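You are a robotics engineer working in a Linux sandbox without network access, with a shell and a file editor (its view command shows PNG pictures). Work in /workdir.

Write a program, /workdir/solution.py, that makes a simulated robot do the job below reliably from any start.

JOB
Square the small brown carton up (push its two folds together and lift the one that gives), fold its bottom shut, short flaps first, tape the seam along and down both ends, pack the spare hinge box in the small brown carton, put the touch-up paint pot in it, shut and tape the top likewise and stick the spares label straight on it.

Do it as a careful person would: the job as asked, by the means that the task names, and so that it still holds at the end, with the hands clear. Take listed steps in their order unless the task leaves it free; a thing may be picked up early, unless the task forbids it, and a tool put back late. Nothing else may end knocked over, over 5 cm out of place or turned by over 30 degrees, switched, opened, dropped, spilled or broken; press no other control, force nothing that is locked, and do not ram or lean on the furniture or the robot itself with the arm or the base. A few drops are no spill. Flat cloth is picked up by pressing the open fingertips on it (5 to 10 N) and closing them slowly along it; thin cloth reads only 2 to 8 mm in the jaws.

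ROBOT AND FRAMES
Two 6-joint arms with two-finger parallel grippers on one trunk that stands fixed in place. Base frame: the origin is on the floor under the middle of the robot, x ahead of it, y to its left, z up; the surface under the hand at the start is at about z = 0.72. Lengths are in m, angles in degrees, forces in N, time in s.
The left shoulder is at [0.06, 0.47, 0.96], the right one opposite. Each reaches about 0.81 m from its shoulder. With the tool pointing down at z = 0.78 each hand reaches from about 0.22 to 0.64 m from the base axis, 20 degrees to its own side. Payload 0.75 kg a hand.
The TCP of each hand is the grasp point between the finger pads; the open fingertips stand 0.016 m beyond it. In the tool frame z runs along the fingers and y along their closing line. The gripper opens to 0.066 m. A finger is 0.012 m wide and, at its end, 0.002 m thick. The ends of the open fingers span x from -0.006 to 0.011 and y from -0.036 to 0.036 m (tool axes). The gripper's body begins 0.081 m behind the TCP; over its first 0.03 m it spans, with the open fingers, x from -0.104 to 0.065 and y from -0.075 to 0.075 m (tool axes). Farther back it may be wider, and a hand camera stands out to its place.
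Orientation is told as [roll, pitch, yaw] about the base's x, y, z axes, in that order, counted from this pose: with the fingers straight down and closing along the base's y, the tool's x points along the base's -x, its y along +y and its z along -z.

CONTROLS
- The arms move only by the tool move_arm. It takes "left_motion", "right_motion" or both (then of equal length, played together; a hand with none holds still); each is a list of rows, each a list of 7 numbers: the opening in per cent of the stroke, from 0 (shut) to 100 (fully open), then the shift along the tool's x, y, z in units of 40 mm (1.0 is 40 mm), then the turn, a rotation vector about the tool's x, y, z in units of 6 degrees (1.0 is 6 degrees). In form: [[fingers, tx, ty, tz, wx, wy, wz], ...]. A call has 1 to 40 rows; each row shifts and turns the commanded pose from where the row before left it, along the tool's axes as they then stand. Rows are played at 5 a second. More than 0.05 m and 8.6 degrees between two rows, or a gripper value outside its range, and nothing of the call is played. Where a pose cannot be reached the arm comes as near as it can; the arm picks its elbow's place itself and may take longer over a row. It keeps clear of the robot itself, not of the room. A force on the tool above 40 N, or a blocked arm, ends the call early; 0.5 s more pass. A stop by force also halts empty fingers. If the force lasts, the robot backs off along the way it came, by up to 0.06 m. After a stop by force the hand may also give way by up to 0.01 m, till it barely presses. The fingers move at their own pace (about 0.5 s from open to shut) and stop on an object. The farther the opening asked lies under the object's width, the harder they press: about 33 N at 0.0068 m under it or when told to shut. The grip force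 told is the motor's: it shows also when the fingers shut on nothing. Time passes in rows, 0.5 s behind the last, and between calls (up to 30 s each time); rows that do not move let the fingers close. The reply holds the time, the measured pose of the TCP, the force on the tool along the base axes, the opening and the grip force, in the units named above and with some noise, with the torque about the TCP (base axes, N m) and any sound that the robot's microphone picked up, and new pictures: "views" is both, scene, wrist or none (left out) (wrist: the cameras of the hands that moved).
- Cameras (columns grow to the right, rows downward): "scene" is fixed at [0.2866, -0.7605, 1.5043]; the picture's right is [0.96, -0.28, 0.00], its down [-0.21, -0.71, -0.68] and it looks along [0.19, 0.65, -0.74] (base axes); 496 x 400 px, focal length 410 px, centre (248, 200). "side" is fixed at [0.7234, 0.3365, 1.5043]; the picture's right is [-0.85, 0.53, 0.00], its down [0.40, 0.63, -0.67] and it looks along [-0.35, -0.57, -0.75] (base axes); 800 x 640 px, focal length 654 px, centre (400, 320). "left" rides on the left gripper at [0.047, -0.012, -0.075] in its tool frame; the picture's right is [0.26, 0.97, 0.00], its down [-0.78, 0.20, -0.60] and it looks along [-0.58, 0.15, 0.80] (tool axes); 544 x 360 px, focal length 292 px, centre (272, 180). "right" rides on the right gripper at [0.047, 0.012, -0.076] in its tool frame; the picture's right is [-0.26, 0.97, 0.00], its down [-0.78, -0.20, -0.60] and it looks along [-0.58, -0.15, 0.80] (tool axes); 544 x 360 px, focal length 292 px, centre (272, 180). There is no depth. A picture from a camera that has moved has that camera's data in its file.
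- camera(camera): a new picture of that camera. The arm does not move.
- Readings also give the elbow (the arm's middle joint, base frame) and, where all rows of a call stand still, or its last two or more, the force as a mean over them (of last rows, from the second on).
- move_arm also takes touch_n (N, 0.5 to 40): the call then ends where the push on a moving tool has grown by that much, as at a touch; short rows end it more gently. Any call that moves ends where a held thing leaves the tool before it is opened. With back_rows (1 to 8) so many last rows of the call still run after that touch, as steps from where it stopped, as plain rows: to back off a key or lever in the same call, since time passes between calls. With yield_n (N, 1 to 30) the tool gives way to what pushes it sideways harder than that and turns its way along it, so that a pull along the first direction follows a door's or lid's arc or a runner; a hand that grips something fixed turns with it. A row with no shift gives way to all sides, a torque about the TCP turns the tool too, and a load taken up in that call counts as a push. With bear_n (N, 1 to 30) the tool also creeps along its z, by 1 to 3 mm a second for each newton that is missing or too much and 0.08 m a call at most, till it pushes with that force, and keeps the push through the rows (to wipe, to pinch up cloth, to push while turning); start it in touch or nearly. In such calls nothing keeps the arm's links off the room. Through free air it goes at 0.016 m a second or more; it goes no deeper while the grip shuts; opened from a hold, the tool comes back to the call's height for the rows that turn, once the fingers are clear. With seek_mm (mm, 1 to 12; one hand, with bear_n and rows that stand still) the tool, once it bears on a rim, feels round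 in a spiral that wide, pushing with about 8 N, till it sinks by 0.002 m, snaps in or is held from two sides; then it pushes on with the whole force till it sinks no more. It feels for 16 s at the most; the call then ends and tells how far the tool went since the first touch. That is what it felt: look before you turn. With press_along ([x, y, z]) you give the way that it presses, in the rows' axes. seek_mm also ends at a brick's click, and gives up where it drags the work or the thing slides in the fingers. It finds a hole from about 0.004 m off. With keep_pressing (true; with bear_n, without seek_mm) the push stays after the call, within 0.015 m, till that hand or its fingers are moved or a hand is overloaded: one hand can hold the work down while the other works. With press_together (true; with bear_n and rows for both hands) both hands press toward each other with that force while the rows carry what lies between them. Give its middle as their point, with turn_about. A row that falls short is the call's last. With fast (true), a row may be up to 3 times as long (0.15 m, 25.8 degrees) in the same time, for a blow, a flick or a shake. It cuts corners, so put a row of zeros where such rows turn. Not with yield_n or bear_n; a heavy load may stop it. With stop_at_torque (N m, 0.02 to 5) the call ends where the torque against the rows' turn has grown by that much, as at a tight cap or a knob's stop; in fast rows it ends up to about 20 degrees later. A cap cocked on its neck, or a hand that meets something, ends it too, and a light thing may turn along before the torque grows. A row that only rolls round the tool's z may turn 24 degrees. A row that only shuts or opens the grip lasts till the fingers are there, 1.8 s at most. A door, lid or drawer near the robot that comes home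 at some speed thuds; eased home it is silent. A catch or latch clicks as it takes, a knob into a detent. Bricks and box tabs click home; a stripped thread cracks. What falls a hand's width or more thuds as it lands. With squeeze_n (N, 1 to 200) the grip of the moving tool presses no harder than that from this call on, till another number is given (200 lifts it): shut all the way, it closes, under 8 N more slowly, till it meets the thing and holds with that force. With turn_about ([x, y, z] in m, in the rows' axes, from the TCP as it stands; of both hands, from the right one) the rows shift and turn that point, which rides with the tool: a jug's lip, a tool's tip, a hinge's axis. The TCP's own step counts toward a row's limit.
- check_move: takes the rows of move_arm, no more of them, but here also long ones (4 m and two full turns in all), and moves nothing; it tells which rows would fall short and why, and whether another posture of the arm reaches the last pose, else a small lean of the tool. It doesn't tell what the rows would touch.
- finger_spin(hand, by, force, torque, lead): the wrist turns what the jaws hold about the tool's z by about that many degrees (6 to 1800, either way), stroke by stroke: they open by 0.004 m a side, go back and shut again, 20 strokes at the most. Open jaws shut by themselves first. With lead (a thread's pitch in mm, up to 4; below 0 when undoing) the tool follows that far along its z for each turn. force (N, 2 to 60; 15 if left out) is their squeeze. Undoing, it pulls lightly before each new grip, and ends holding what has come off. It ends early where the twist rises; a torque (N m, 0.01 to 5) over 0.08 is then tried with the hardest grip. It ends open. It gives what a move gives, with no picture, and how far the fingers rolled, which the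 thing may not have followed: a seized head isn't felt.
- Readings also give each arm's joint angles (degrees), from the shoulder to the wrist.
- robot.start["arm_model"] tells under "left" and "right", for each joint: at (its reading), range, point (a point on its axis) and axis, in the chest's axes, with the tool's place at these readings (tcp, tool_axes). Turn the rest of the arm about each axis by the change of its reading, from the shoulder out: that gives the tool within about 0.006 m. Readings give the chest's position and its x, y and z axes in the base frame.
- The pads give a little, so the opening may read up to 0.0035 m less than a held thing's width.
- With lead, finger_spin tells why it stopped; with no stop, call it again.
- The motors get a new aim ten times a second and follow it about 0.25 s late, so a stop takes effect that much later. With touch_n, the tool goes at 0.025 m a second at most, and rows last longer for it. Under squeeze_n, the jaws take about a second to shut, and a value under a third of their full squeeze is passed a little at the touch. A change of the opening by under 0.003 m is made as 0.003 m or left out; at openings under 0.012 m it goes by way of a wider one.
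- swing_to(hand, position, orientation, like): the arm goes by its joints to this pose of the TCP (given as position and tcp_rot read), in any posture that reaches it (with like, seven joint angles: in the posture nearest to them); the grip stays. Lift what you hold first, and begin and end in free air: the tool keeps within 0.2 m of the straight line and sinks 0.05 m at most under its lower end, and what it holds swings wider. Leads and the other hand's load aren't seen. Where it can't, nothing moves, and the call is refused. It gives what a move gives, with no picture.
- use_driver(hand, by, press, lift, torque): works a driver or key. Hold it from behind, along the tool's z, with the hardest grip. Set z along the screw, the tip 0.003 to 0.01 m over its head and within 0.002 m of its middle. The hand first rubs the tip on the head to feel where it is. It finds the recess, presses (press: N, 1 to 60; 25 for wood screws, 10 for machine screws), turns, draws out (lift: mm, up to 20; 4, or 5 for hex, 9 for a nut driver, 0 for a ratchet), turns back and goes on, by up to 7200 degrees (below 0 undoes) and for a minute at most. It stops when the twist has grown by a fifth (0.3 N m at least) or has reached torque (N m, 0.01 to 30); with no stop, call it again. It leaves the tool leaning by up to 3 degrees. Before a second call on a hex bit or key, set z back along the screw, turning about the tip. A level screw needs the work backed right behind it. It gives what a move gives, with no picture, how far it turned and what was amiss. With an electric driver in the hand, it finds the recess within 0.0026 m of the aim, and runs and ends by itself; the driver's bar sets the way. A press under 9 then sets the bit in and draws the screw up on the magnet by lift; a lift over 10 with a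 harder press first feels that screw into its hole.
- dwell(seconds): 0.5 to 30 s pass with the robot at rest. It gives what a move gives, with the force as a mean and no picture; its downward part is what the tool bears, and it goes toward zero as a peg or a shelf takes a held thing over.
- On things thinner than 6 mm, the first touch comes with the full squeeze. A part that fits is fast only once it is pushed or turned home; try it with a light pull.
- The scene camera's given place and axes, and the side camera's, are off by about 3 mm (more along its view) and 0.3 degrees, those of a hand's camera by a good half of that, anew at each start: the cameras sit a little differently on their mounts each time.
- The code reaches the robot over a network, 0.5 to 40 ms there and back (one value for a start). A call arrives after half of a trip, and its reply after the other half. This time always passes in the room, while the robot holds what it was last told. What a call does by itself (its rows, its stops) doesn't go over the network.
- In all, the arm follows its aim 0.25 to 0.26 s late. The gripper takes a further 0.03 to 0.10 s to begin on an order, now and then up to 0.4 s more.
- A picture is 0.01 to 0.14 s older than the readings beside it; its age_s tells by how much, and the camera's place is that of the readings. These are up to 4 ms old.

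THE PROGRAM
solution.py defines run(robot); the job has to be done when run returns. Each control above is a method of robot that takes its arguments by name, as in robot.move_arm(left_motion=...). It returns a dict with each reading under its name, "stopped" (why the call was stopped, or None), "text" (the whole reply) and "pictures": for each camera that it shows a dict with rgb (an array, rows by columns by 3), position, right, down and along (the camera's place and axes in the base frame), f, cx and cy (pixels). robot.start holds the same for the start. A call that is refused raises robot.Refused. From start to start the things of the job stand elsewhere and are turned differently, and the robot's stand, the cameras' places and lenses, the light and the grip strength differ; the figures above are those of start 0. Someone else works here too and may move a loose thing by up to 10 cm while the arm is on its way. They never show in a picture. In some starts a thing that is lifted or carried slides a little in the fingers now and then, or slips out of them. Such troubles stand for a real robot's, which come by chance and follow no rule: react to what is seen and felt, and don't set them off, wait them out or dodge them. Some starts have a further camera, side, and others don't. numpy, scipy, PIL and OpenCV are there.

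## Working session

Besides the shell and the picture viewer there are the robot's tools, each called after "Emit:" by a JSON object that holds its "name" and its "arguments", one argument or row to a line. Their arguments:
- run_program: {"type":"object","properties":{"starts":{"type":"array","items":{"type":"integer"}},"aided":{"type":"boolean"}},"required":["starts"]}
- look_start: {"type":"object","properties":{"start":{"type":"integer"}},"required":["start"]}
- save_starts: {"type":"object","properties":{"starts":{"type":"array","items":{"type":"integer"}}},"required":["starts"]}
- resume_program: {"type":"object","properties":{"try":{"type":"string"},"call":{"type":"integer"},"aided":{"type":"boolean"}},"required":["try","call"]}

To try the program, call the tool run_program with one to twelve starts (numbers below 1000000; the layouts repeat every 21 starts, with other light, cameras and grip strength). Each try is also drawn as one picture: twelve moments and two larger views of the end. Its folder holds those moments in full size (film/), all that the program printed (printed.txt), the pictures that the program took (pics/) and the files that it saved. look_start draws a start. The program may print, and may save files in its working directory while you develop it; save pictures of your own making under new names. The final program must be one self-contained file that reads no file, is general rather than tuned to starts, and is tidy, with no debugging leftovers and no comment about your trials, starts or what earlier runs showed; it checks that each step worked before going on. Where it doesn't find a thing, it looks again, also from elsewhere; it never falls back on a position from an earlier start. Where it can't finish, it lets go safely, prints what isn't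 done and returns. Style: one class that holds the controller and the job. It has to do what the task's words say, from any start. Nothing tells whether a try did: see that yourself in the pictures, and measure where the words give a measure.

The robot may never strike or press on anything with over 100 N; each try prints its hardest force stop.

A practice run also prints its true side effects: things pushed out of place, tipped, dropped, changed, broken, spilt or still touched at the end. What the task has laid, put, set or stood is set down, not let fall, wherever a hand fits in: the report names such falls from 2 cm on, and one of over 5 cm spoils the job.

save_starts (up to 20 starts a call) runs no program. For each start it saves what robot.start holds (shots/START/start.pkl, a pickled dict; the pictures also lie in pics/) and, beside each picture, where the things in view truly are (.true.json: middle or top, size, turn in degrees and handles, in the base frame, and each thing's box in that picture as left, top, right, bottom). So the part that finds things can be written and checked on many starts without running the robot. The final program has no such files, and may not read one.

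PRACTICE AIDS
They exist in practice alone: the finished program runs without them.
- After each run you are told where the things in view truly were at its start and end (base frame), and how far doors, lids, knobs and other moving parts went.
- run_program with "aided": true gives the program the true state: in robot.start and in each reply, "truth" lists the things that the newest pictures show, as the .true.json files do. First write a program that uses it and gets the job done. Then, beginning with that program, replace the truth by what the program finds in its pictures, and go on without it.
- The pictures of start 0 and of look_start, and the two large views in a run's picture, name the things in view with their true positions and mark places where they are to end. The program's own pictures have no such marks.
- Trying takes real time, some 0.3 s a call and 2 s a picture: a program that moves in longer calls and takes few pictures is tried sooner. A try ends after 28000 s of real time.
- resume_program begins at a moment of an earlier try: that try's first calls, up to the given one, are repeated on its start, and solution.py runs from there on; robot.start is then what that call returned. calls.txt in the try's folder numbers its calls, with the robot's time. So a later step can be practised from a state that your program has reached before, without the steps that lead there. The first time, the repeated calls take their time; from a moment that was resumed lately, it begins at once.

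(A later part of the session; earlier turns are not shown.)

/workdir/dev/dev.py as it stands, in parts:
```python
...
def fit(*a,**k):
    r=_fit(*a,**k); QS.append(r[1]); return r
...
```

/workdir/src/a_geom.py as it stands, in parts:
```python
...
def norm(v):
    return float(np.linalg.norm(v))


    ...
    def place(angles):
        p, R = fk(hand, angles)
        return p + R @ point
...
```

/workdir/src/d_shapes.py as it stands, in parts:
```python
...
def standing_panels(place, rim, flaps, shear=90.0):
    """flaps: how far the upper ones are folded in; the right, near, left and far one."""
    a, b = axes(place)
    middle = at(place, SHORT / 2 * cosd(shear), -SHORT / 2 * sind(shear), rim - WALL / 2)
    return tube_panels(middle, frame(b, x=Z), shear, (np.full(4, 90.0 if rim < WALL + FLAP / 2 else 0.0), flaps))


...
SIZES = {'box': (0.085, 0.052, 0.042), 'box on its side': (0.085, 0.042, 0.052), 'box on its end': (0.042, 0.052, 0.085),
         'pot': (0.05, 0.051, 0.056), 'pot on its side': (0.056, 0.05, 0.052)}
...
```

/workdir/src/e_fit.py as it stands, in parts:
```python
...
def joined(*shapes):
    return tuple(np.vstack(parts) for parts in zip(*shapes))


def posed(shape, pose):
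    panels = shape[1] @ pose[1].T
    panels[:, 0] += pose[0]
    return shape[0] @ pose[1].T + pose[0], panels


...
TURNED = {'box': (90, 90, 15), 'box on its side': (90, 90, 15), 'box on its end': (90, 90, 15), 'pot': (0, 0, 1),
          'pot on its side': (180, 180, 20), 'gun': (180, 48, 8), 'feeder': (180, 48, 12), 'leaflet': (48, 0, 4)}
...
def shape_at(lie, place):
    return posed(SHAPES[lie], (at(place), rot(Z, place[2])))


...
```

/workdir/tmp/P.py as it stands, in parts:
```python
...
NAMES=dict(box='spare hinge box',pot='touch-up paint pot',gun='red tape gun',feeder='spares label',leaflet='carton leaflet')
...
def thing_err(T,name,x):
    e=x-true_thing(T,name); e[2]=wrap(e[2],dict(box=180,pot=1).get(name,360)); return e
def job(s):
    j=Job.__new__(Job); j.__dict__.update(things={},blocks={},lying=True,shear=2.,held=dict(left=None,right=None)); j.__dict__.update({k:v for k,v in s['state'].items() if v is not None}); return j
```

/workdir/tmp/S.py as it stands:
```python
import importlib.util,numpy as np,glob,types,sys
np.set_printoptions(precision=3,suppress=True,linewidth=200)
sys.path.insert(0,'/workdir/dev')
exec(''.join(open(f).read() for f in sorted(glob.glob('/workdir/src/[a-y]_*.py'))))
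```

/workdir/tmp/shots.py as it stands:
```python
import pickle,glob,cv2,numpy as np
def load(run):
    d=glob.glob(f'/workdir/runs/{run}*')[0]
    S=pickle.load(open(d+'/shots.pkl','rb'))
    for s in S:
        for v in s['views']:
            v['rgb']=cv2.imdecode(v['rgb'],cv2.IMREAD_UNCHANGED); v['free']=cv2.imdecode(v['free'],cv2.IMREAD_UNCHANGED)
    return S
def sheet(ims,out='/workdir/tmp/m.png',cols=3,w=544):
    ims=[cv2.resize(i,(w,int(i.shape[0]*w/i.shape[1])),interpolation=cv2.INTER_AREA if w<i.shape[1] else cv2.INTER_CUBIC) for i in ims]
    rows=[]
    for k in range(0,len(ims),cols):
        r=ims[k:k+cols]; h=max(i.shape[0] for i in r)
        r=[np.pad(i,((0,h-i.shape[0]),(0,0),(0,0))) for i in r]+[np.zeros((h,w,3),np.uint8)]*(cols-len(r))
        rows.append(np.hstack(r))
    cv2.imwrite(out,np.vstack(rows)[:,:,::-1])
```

Emit:
{"name": "resume_program", "arguments": {
  "try": "078_start0",
  "call": 342,
  "aided": true
}}

```text
start 0: the program ran to its end; ended at 743 s after 56 calls; force stops 0; side effects: none; picture: runs/083_start0/film.png
truly, at the start (base frame, m): small brown carton middle [0.407, -0.115, 0.722], turned -96.0 degrees; spare hinge box middle [0.418, -0.448, 0.741], turned 14.0 degrees; small brown carton inside top [0.363, -0.11, 0.808], turned -96.0 degrees; touch-up paint pot middle [0.558, -0.436, 0.748], turned -112.0 degrees; spares label middle [0.467, 0.099, 0.795], turned -81.0 degrees; small brown carton left bottom flap middle [0.322, -0.07, 0.729], turned to 0.0 degrees (shut 90.0, open 0.0); small brown carton front bottom flap middle [0.314, -0.105, 0.722], turned to 0.0 degrees (shut 90.0, open 0.0); small brown carton left wall middle [0.411, -0.08, 0.729], turned to 2.0 degrees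 (shut 90.0, open 0.0); small brown carton back wall middle [0.389, -0.284, 0.732], turned to 178.0 degrees (shut 90.0, open 0.0); small brown carton right wall middle [0.385, -0.319, 0.725], turned to 2.0 degrees (shut 90.0, open 0.0); small brown carton back bottom flap middle [0.296, -0.274, 0.732], turned to 0.0 degrees (shut 90.0, open 0.0); small brown carton right bottom flap middle [0.296, -0.309, 0.725], turned to -0.0 degrees (shut 90.0, open 0.0); label feeder middle [0.493, 0.104, 0.757], turned -81.0 degrees; small brown carton back top flap middle [0.482, -0.294, 0.732], turned to 0.0 degrees (shut 90.0, open 0.0); small brown carton left top flap middle [0.5, -0.089, 0.729], turned to 0.0 degrees (shut 90.0, open 0.0); small brown carton front top flap middle [0.501, -0.125, 0.722], turned to 0.0 degrees (shut 90.0, open 0.0)
truly, at the end (base frame, m): small brown carton middle [0.351, -0.17, 0.772], turned -168.0 degrees; spare hinge box middle [0.338, -0.125, 0.745], turned -78.0 degrees; small brown carton inside top [0.333, -0.085, 0.728], turned -168.0 degrees; touch-up paint pot middle [0.321, -0.04, 0.752], turned 143.0 degrees; spares label middle [0.467, 0.099, 0.795], turned -81.0 degrees; small brown carton back top flap middle [0.31, -0.002, 0.866], turned to 0.1 degrees (shut 90.0, open 0.0); small brown carton front top flap middle [0.351, -0.17, 0.866], turned to 0.3 degrees (shut 90.0, open 0.0); small brown carton right top flap middle [0.212, -0.112, 0.862], turned to -0.0 degrees (shut 90.0, open 0.0); small brown carton back wall middle [0.31, -0.002, 0.772], turned to 91.8 degrees (shut 90.0, open 0.0); small brown carton left top flap middle [0.45, -0.06, 0.862], turned to 0.0 degrees (shut 90.0, open 0.0); small brown carton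 right wall middle [0.212, -0.112, 0.772], turned to 88.2 degrees (shut 90.0, open 0.0); small brown carton right bottom flap middle [0.253, -0.101, 0.729], turned to 94.9 degrees (shut 90.0, open 0.0); small brown carton front bottom flap middle [0.342, -0.128, 0.722], turned to 90.5 degrees (shut 90.0, open 0.0); small brown carton back bottom flap middle [0.319, -0.044, 0.722], turned to 90.3 degrees (shut 90.0, open 0.0); label feeder middle [0.493, 0.104, 0.757], turned -81.0 degrees; small brown carton left wall middle [0.45, -0.06, 0.772], turned to 88.2 degrees (shut 90.0, open 0.0)
truly, parts that move: small brown carton left bottom flap turns from 90 (shut) to 0 (open) degrees: 0 at the start, 0 to 171.3 on the way, 100.6 at the end; small brown carton front bottom flap turns from 90 (shut) to 0 (open) degrees: 0 at the start, -2.2 to 90.7 on the way, 90.5 at the end; small brown carton left wall turns from 90 (shut) to 0 (open) degrees: 2 at the start, 2 to 135 on the way, 88.2 at the end; small brown carton back wall turns from 90 (shut) to 0 (open) degrees: 178 at the start, 45 to 178 on the way, 91.8 at the end; small brown carton right wall turns from 90 (shut) to 0 (open) degrees: 2 at the start, 2 to 135 on the way, 88.2 at the end; small brown carton back bottom flap turns from 90 (shut) to 0 (open) degrees: 0 at the start, -1.5 to 90.6 on the way, 90.3 at the end; small brown carton right bottom flap turns from 90 (shut) to 0 (open) degrees: -0 at the start, -0.1 to 169 on the way, 94.9 at the end; small brown carton back top flap turns from 90 (shut) to 0 (open) degrees: 0 at the start, -1.6 to 3.8 on the way, 0.1 at the end
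#357 thing pack:2054 find:1255 pot on its side 3 9 28 err[3 1 0] t89
PACKED [-3 47 32] 0 []
```

```bash
cd /workdir; cat > tmp/t27.py <<'E'
exec(open('/workdir/tmp/P.py').read())
ims=[]
for run in ['082','083']:
  for s in load(run):
    if s['kind'] in ('box','pot') and len(s['views'])==2:
        j=job(s); V=s['views']
        if abs(V[0]['p'][:2]+V[1]['p'][:2]-2*j.place[:2]+(.04,0)).max()>.03: continue
        walls=standing_panels(j.place,j.rim,j.flaps); walls=np.vstack([walls[::3],walls[2::3]])
        out=[]
        for lie in SIZES:
            f,_,step=TURNED[lie]; r=[]
            for up,w in ((0,walls[:0]),(.006,walls)):
                x,q=fit(V,lambda p:joined(posed(shape_at(lie,p),(Z*up,np.eye(3))),(np.zeros((0,2,3)),w)),j.place,(.1,.1,f),(.012,.012,step))
                e=thing_err(s['T'],lie[:3],x) if NAMES[lie[:3]] in s['T'] else x
                r.append(f'{q*100:.0f}'+'*'*int(norm(e[:2])<.01))
            out.append(lie[:3]+lie[-2:]+' '+'/'.join(r))
        print(run,s['n'],s['kind'],*out,sep=' | ')
        if s['n'] in (496,524) or len(ims)<2: ims+=[v['rgb'] for v in V]
sheet(ims,cols=2,w=500)
E
python3 tmp/t27.py
```

```text
082 | 403 | box | boxox 32*/29* | boxde 17*/14* | boxnd 16/14 | potot 6/9 | potde 15/14
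082 | 496 | pot | boxox 34*/28* | boxde 18*/16* | boxnd 9/13 | potot 7/8* | potde 26*/25*
082 | 524 | pot | boxox 35*/30* | boxde 18*/15* | boxnd 9/12 | potot 6/7 | potde 14/20*
082 | 560 | pot | boxox 36*/31* | boxde 18*/15* | boxnd 10/13 | potot 9*/8* | potde 14*/15*
082 | 596 | pot | boxox 34*/32* | boxde 17*/13 | boxnd 9/13 | potot 8*/7* | potde 14*/25*
083 | 393 | pot | boxox 30*/33* | boxde 21*/20 | boxnd 7/10 | potot 32*/37* | potde 5/8
```

View /workdir/tmp/m.png

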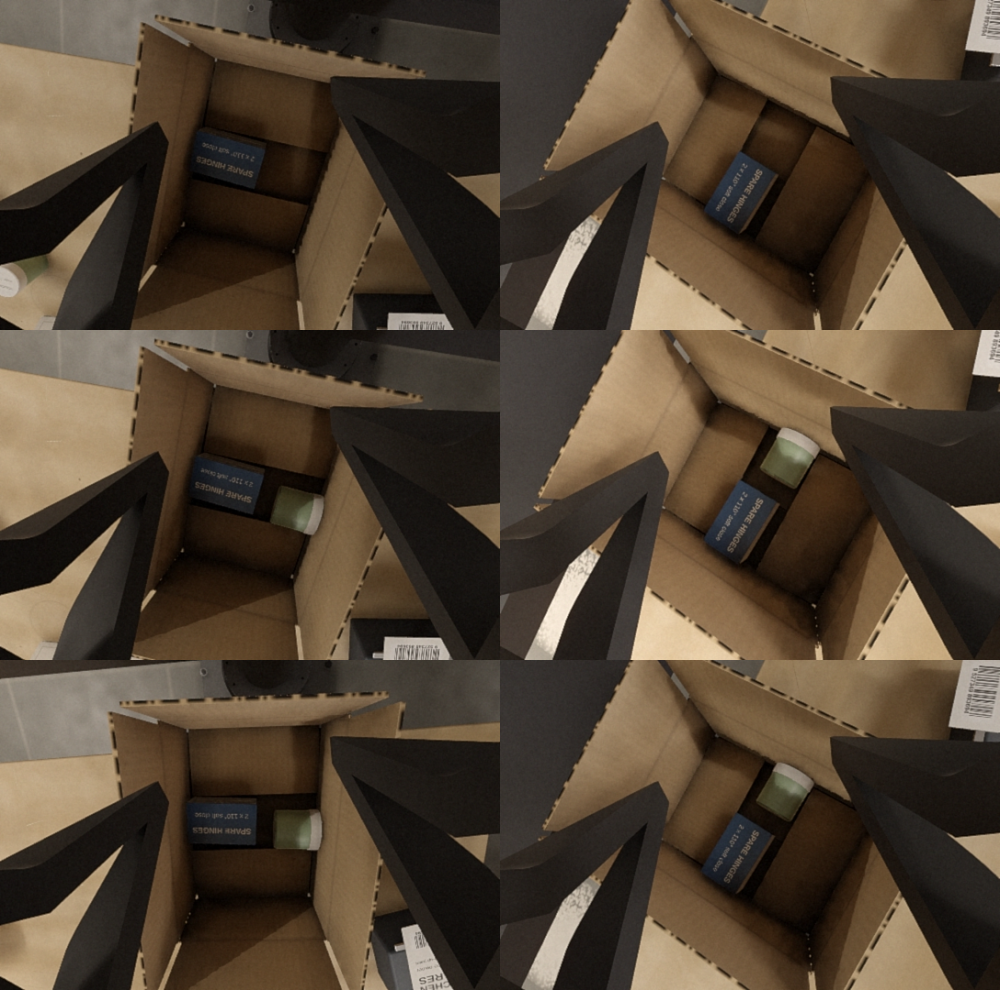

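```bash
cd /workdir; ls; wc -l src/*.py
```

```text
L
b.sh
dev
dry.py
dryall.sh
mk.py
old
pics
runs
shots
solution.py
src
start0
tmp
tools_montage.py
   175 src/a_geom.py
    75 src/b_cam.py
    42 src/c_body.py
   145 src/d_shapes.py
   260 src/e_fit.py
   469 src/m_ctl.py
   172 src/n_find.py
   245 src/p_square.py
   155 src/q_flaps.py
   257 src/r_tape.py
   182 src/s_pack.py
    70 src/t_job.py
  2247 total
```

```bash
cd /workdir; cat src/s_pack.py
```

```text
    # ----- packing

    def carton_sides(self):
        """The open carton's walls and flaps as blocks."""
        height = self.height()
        return [block(at(self.place, x * LONG / 2, y * SHORT / 2, height / 2), (LONG * abs(y), SHORT * abs(x), height),
                      self.place[2]) for x, y in ((1, 0), (-1, 0), (0, 1), (0, -1))]

    def grasp_height(self, name):
        top = SIZES[self.lie[name]][2]
        return {'pot': top - 0.006, 'pot on its side': top / 2 + 0.003}.get(self.lie[name], top - 0.003)

    def grasp(self, name, ways, like):
        """Takes the box or the pot by the best of some ways, whose middle pose is the grasp. Tells that pose."""
        blocks = FIXTURES + self.obstacles('carton', name) + self.carton_sides()
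        q, way = self.best_way('right', ways, blocks, like)
        middle = len(way) // 2
        self.travel(right=q, grip=dict(right=OPEN), rest=2)
        if not self.is_inside(self.things[name]) and not self.still_there(name, 'right'):
            raise Mishap(f'the {name} has been moved')
        self.move(0.5, right=way[1:middle + 1])
        if self.pose('right')[0][2] > way[middle][0][2] + 0.009:
            raise Mishap('the fingers have come down on something')
        self.settle('right')
        self.fingers(right=SHUT, squeeze_n=15)
        if abs(self.opening('right') - SIZES[self.lie[name]][1] + 0.001) > 0.005:
            raise Mishap(f'the fingers have missed the {name}')
        self.held['right'], self.way_back[name] = name, way[middle:][::-1]
        self.carried['right'] = np.array([(0, 0, 0.02, 0.055)])
        del self.blocks[name]
        self.move(0.6, right=way[middle + 1:])
        return way[middle]

    def set_right(self, name):
        """Takes a thing that has fallen into the carton or on its side, and sets it down in the open. The pot is
        stood up if the hand can lean far enough toward its lid."""
        place, inside, lying = self.things[name], self.is_inside(self.things[name]), self.lie[name] == 'pot on its side'
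        (a, b), ways = axes(self.place if self.lie[name] == 'pot' else place), []
        point = at(place, height=self.grasp_height(name) + 0.006 * inside)
        inward = (at(self.place) - at(place)) * inside
        for toward, tilt in itertools.product((a, -a, b, -b) if self.lie[name] == 'pot' else (a, -a), (-45, -35, 0, 12, 24, 35, 45)):
            R = leaning(toward, tilt)
            down = [(point + inward * share + Z * up, R) for share, up in ((0.6, 0.2 if inside else 0.1), (0, 0.08))]
            ways.append((6 * (lying and R[:, 2] @ a < -0.5), down + [(point, R)] + down[::-1]))
        R = self.grasp(name, ways, self.goal['right'])[1]
        rise = 90 if lying and R[:, 2] @ a < -0.5 else 0
        spot = self.roomiest(self.spare_place, lambda p: [np.array([(*at(p, height=0.03), 0.06)])], (-0.03, 0, 0.03), (0, 0.03, 0.06), (0,))
        point = at(spot, height=0.03 if rise else self.grasp_height(name) + 0.001)
        ways = [(0, [(point + Z * up, rot(Z, turn) @ rot(b, -rise) @ R) for up in (0.08, 0)]) for turn in range(0, 360, 30)]
        self.way_back[name] = self.best_way('right', ways, FIXTURES + self.obstacles(), self.goal['right'])[1]
        self.things[name] = spot
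        self.put_back('right')

    def pack(self, name):
        """Sets the box down on the right of the carton's floor, or the pot on the left: there the short
        flaps pass them."""
        for _ in range(0 if name in self.packed else 4):
            place = self.find(name, 'right')
            if not self.is_inside(place) and self.lie[name] != 'pot on its side':
                self.put_in(name, place)
                break
            self.set_right(name)
        if name not in self.packed:
            raise Mishap(f'the {name} cannot be set right')
        if not self.shows_inside(name):
            self.doubts.append(f'the {name} does not show in the carton')
        self.blocks.pop(name, None)
        self.see_carton(*HANDS)

    def put_in(self, name, place):
        side, height = -1 if name == 'box' else 1, self.grasp_height(name)
        steps = (zip((0.005, 0.015, 0.036, 0.038), (10, 17, 28, 28)) if name == 'box'
                 else zip((0.015, 0.02, 0.042, 0.044), (28,) * 4))
        way_in = [(at(self.place, 0, side * across, height + up), leaning(-axes(self.place)[1] * side, tilt))
                  for (across, tilt), up in zip(steps, (0.22, 0.165, 0.09, 0.006))]
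        headings = (place[2], place[2] + 180) if name == 'box' else (90, -90, 45, 135, -45, -135, 180)
        ways = []
        for toward, (tilt, above) in itertools.product(headings, ((28, 28), (23, 15), (33, 45))):
            grasp, over = ((at(place, height=height + up), leaning(rot(Z, toward) @ X, lean))
                           for up, lean in ((0, tilt), (0.1, above)))
            ways.append((-abs(tilt - 28) / 2, [backed(shifted((grasp[0], over[1]), Z * 0.02), 0.08), grasp, over]))
        self.grasp(name, ways, self.posture('right', way_in))
        self.travel(right=way_in, speed=0.8)
        self.settle('right')
        self.move(0.4, right=way_in[1:])
        if self.opening('right') < 0.035:
            raise Mishap(self.lose('right'))
        self.release('right')
        self.packed.add(name)
        del self.blocks[name]
        self.fingers(right=OPEN, squeeze_n=200)
        self.move(0.6, right=way_in[2::-1])

    # ----- the label

    def nipping(self, point, along, tilt):
        """The left fingers, one above the other, on the end of a label that runs off along a direction."""
        return fingertip(point, frame(along * cosd(tilt) - Z * sind(tilt), x=np.cross(Z, along) * self.flip))

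    def take_label(self):
        """Peels the label off its feeder by the end that stands out."""
        place, choices = self.find('feeder', 'left'), []
        along, end = axes(place)[1], at(place, 0, -0.044, 0.078)
        for self.flip in (1, -1):
            way = [self.nipping(end + along * ahead + Z * up, along, 28) for ahead, up in
                   ((-0.05, 0.005), (0, 0), (0.002, 0.02), (0.01, 0.045), (0.025, 0.075), (0.035, 0.1), (0.03, 0.13))]
            choices += [(min(self.room('left', q, way[1:]), 20) + 100 * min(self.clearance('left', q), 0.05), q, way, self.flip)
                        for q in ik_all('left', *way[0])]
        if not choices:
            raise Mishap('the label is out of reach')
        _, q, way, self.flip = max(choices, key=lambda choice: choice[0])
        self.travel(left=self.solve('left', way[0], q), grip=dict(left=45))
        self.settle('left')
        self.move(0.3, left=way[1])
        self.settle('left')
        self.fingers(left=SHUT)
        self.held['left'], self.way_back['label'] = 'label', way[:0:-1]
        self.move(0.3, left=way[2:])
        views = self.look_at(end + along * 0.07 + Z * 0.08, dict(right=[vec(0, -0.3, 0.2), vec(0.08, -0.3, 0.25)]))
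        if self.label_in(views, (at(place, height=0.075), frame(Z, x=along)), 1)[1] > 0.2:
            self.release('left')
            raise Mishap('the label is still on its feeder')

    @staticmethod
    def label_in(views, pose, leeway):
        """How far from a pose the label is turned in some pictures, and how well it shows within some steps of it."""
        steps = vec(0.005, 0.005, 3)
        x, quality = fit(views, lambda x: posed(LABEL, compose(pose, (vec(*x[:2], 0), rot(Z, x[2])))),
                         (0, 0, 0), steps * leeway, steps, plane=pose[1].T[:2])
        return x[2], quality

    def label_pose(self, along=0.0, across=0.0, height=0.0):
        """A pose by the label's place, on the left long flap."""
        return at(self.place, along, 0.043 + across, self.rim + 0.0025 + height), rot(Z, self.place[2])

    def dab(self, along, across, height=0.0):
        toward = rot(Z, 25) @ -axes(self.place)[1]
        return fingertip(self.label_pose(along, across, height)[0], leaning(toward, 35), x=0.005)

    def lay_label(self):
        """Lays the label down in line with the seam, and lets it go once the right hand has pressed it on."""
        def laying(along, height, tilt):
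            return self.nipping(self.label_pose(along, 0, height)[0], axes(self.place)[0], tilt)

        arc = [laying(0.057 - 0.101 * cosd(rise), 0.101 * sind(rise) + 0.001, tilt)
               for rise, tilt in ((28, 15), (20, 16), (12, 20), (6, 26), (3.5, 29))]
        self.carried['left'] = np.array([(0, 0, 0.06, 0.045), (0, 0, 0.1, 0.04)])
        self.travel(left=[shifted(arc[0], Z * 0.04)] + arc, speed=0.7)
        self.settle('left')
        self.release('left')
        self.label_laid = True
        self.move(0.3, left=arc)
        self.travel(right=[self.dab(0.025, 0, 0.05), self.dab(0.025, 0), self.dab(-0.05, 0)], grip=dict(right=SHUT))
        self.move(0.4, right=self.dab(0.025, 0))
        self.move(push=dict(right=-Z * 6), rest=2)
        self.move(0.2, left=laying(-0.044, 0.01, 29), grip=dict(left=20), rest=2)
        self.move(0.2, left=laying(-0.075, 0.014, 29))
        self.move(0.5, left=laying(-0.1, 0.07, 29))
        self.withdraw('left')
        self.move(0.4, right=self.dab(0.025, 0, 0.015), push=dict(right=Z * 0))

    def stick_label(self):
        """Sticks the label on the shut top, presses it down all over and checks that it is straight."""
        if self.label_laid:
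            self.travel(right=[self.dab(0.025, 0, 0.05), self.dab(0.025, 0), self.dab(-0.05, 0)], grip=dict(right=SHUT))
        else:
            if not self.held['left']:
                self.take_label()
            self.see_carton('right')
            self.lay_label()
        for spot in ((0, 0), (-0.025, 0), (-0.047, -0.022), (-0.047, 0.022), (0.047, 0.022), (0.047, -0.022)):
            self.move(0.6, right=[self.dab(*spot, 0.015), self.dab(*spot, 0.002)])
            self.move(0.3, right=self.dab(*spot), push=dict(right=-Z * 5), rest=3)
            self.move(0.4, right=self.dab(*spot, 0.015), push=dict(right=Z * 0))
        self.shift('right', Z * 0.06)
        self.see_carton(*HANDS)
        turn, quality = self.label_in(self.views, self.label_pose(height=0.001), 4)
        if quality < 0.18:
            self.doubts.append('the label does not show on the carton')
        elif abs(turn) > 5:
            self.doubts.append(f'the label is {abs(turn):.0f} degrees askew')
```

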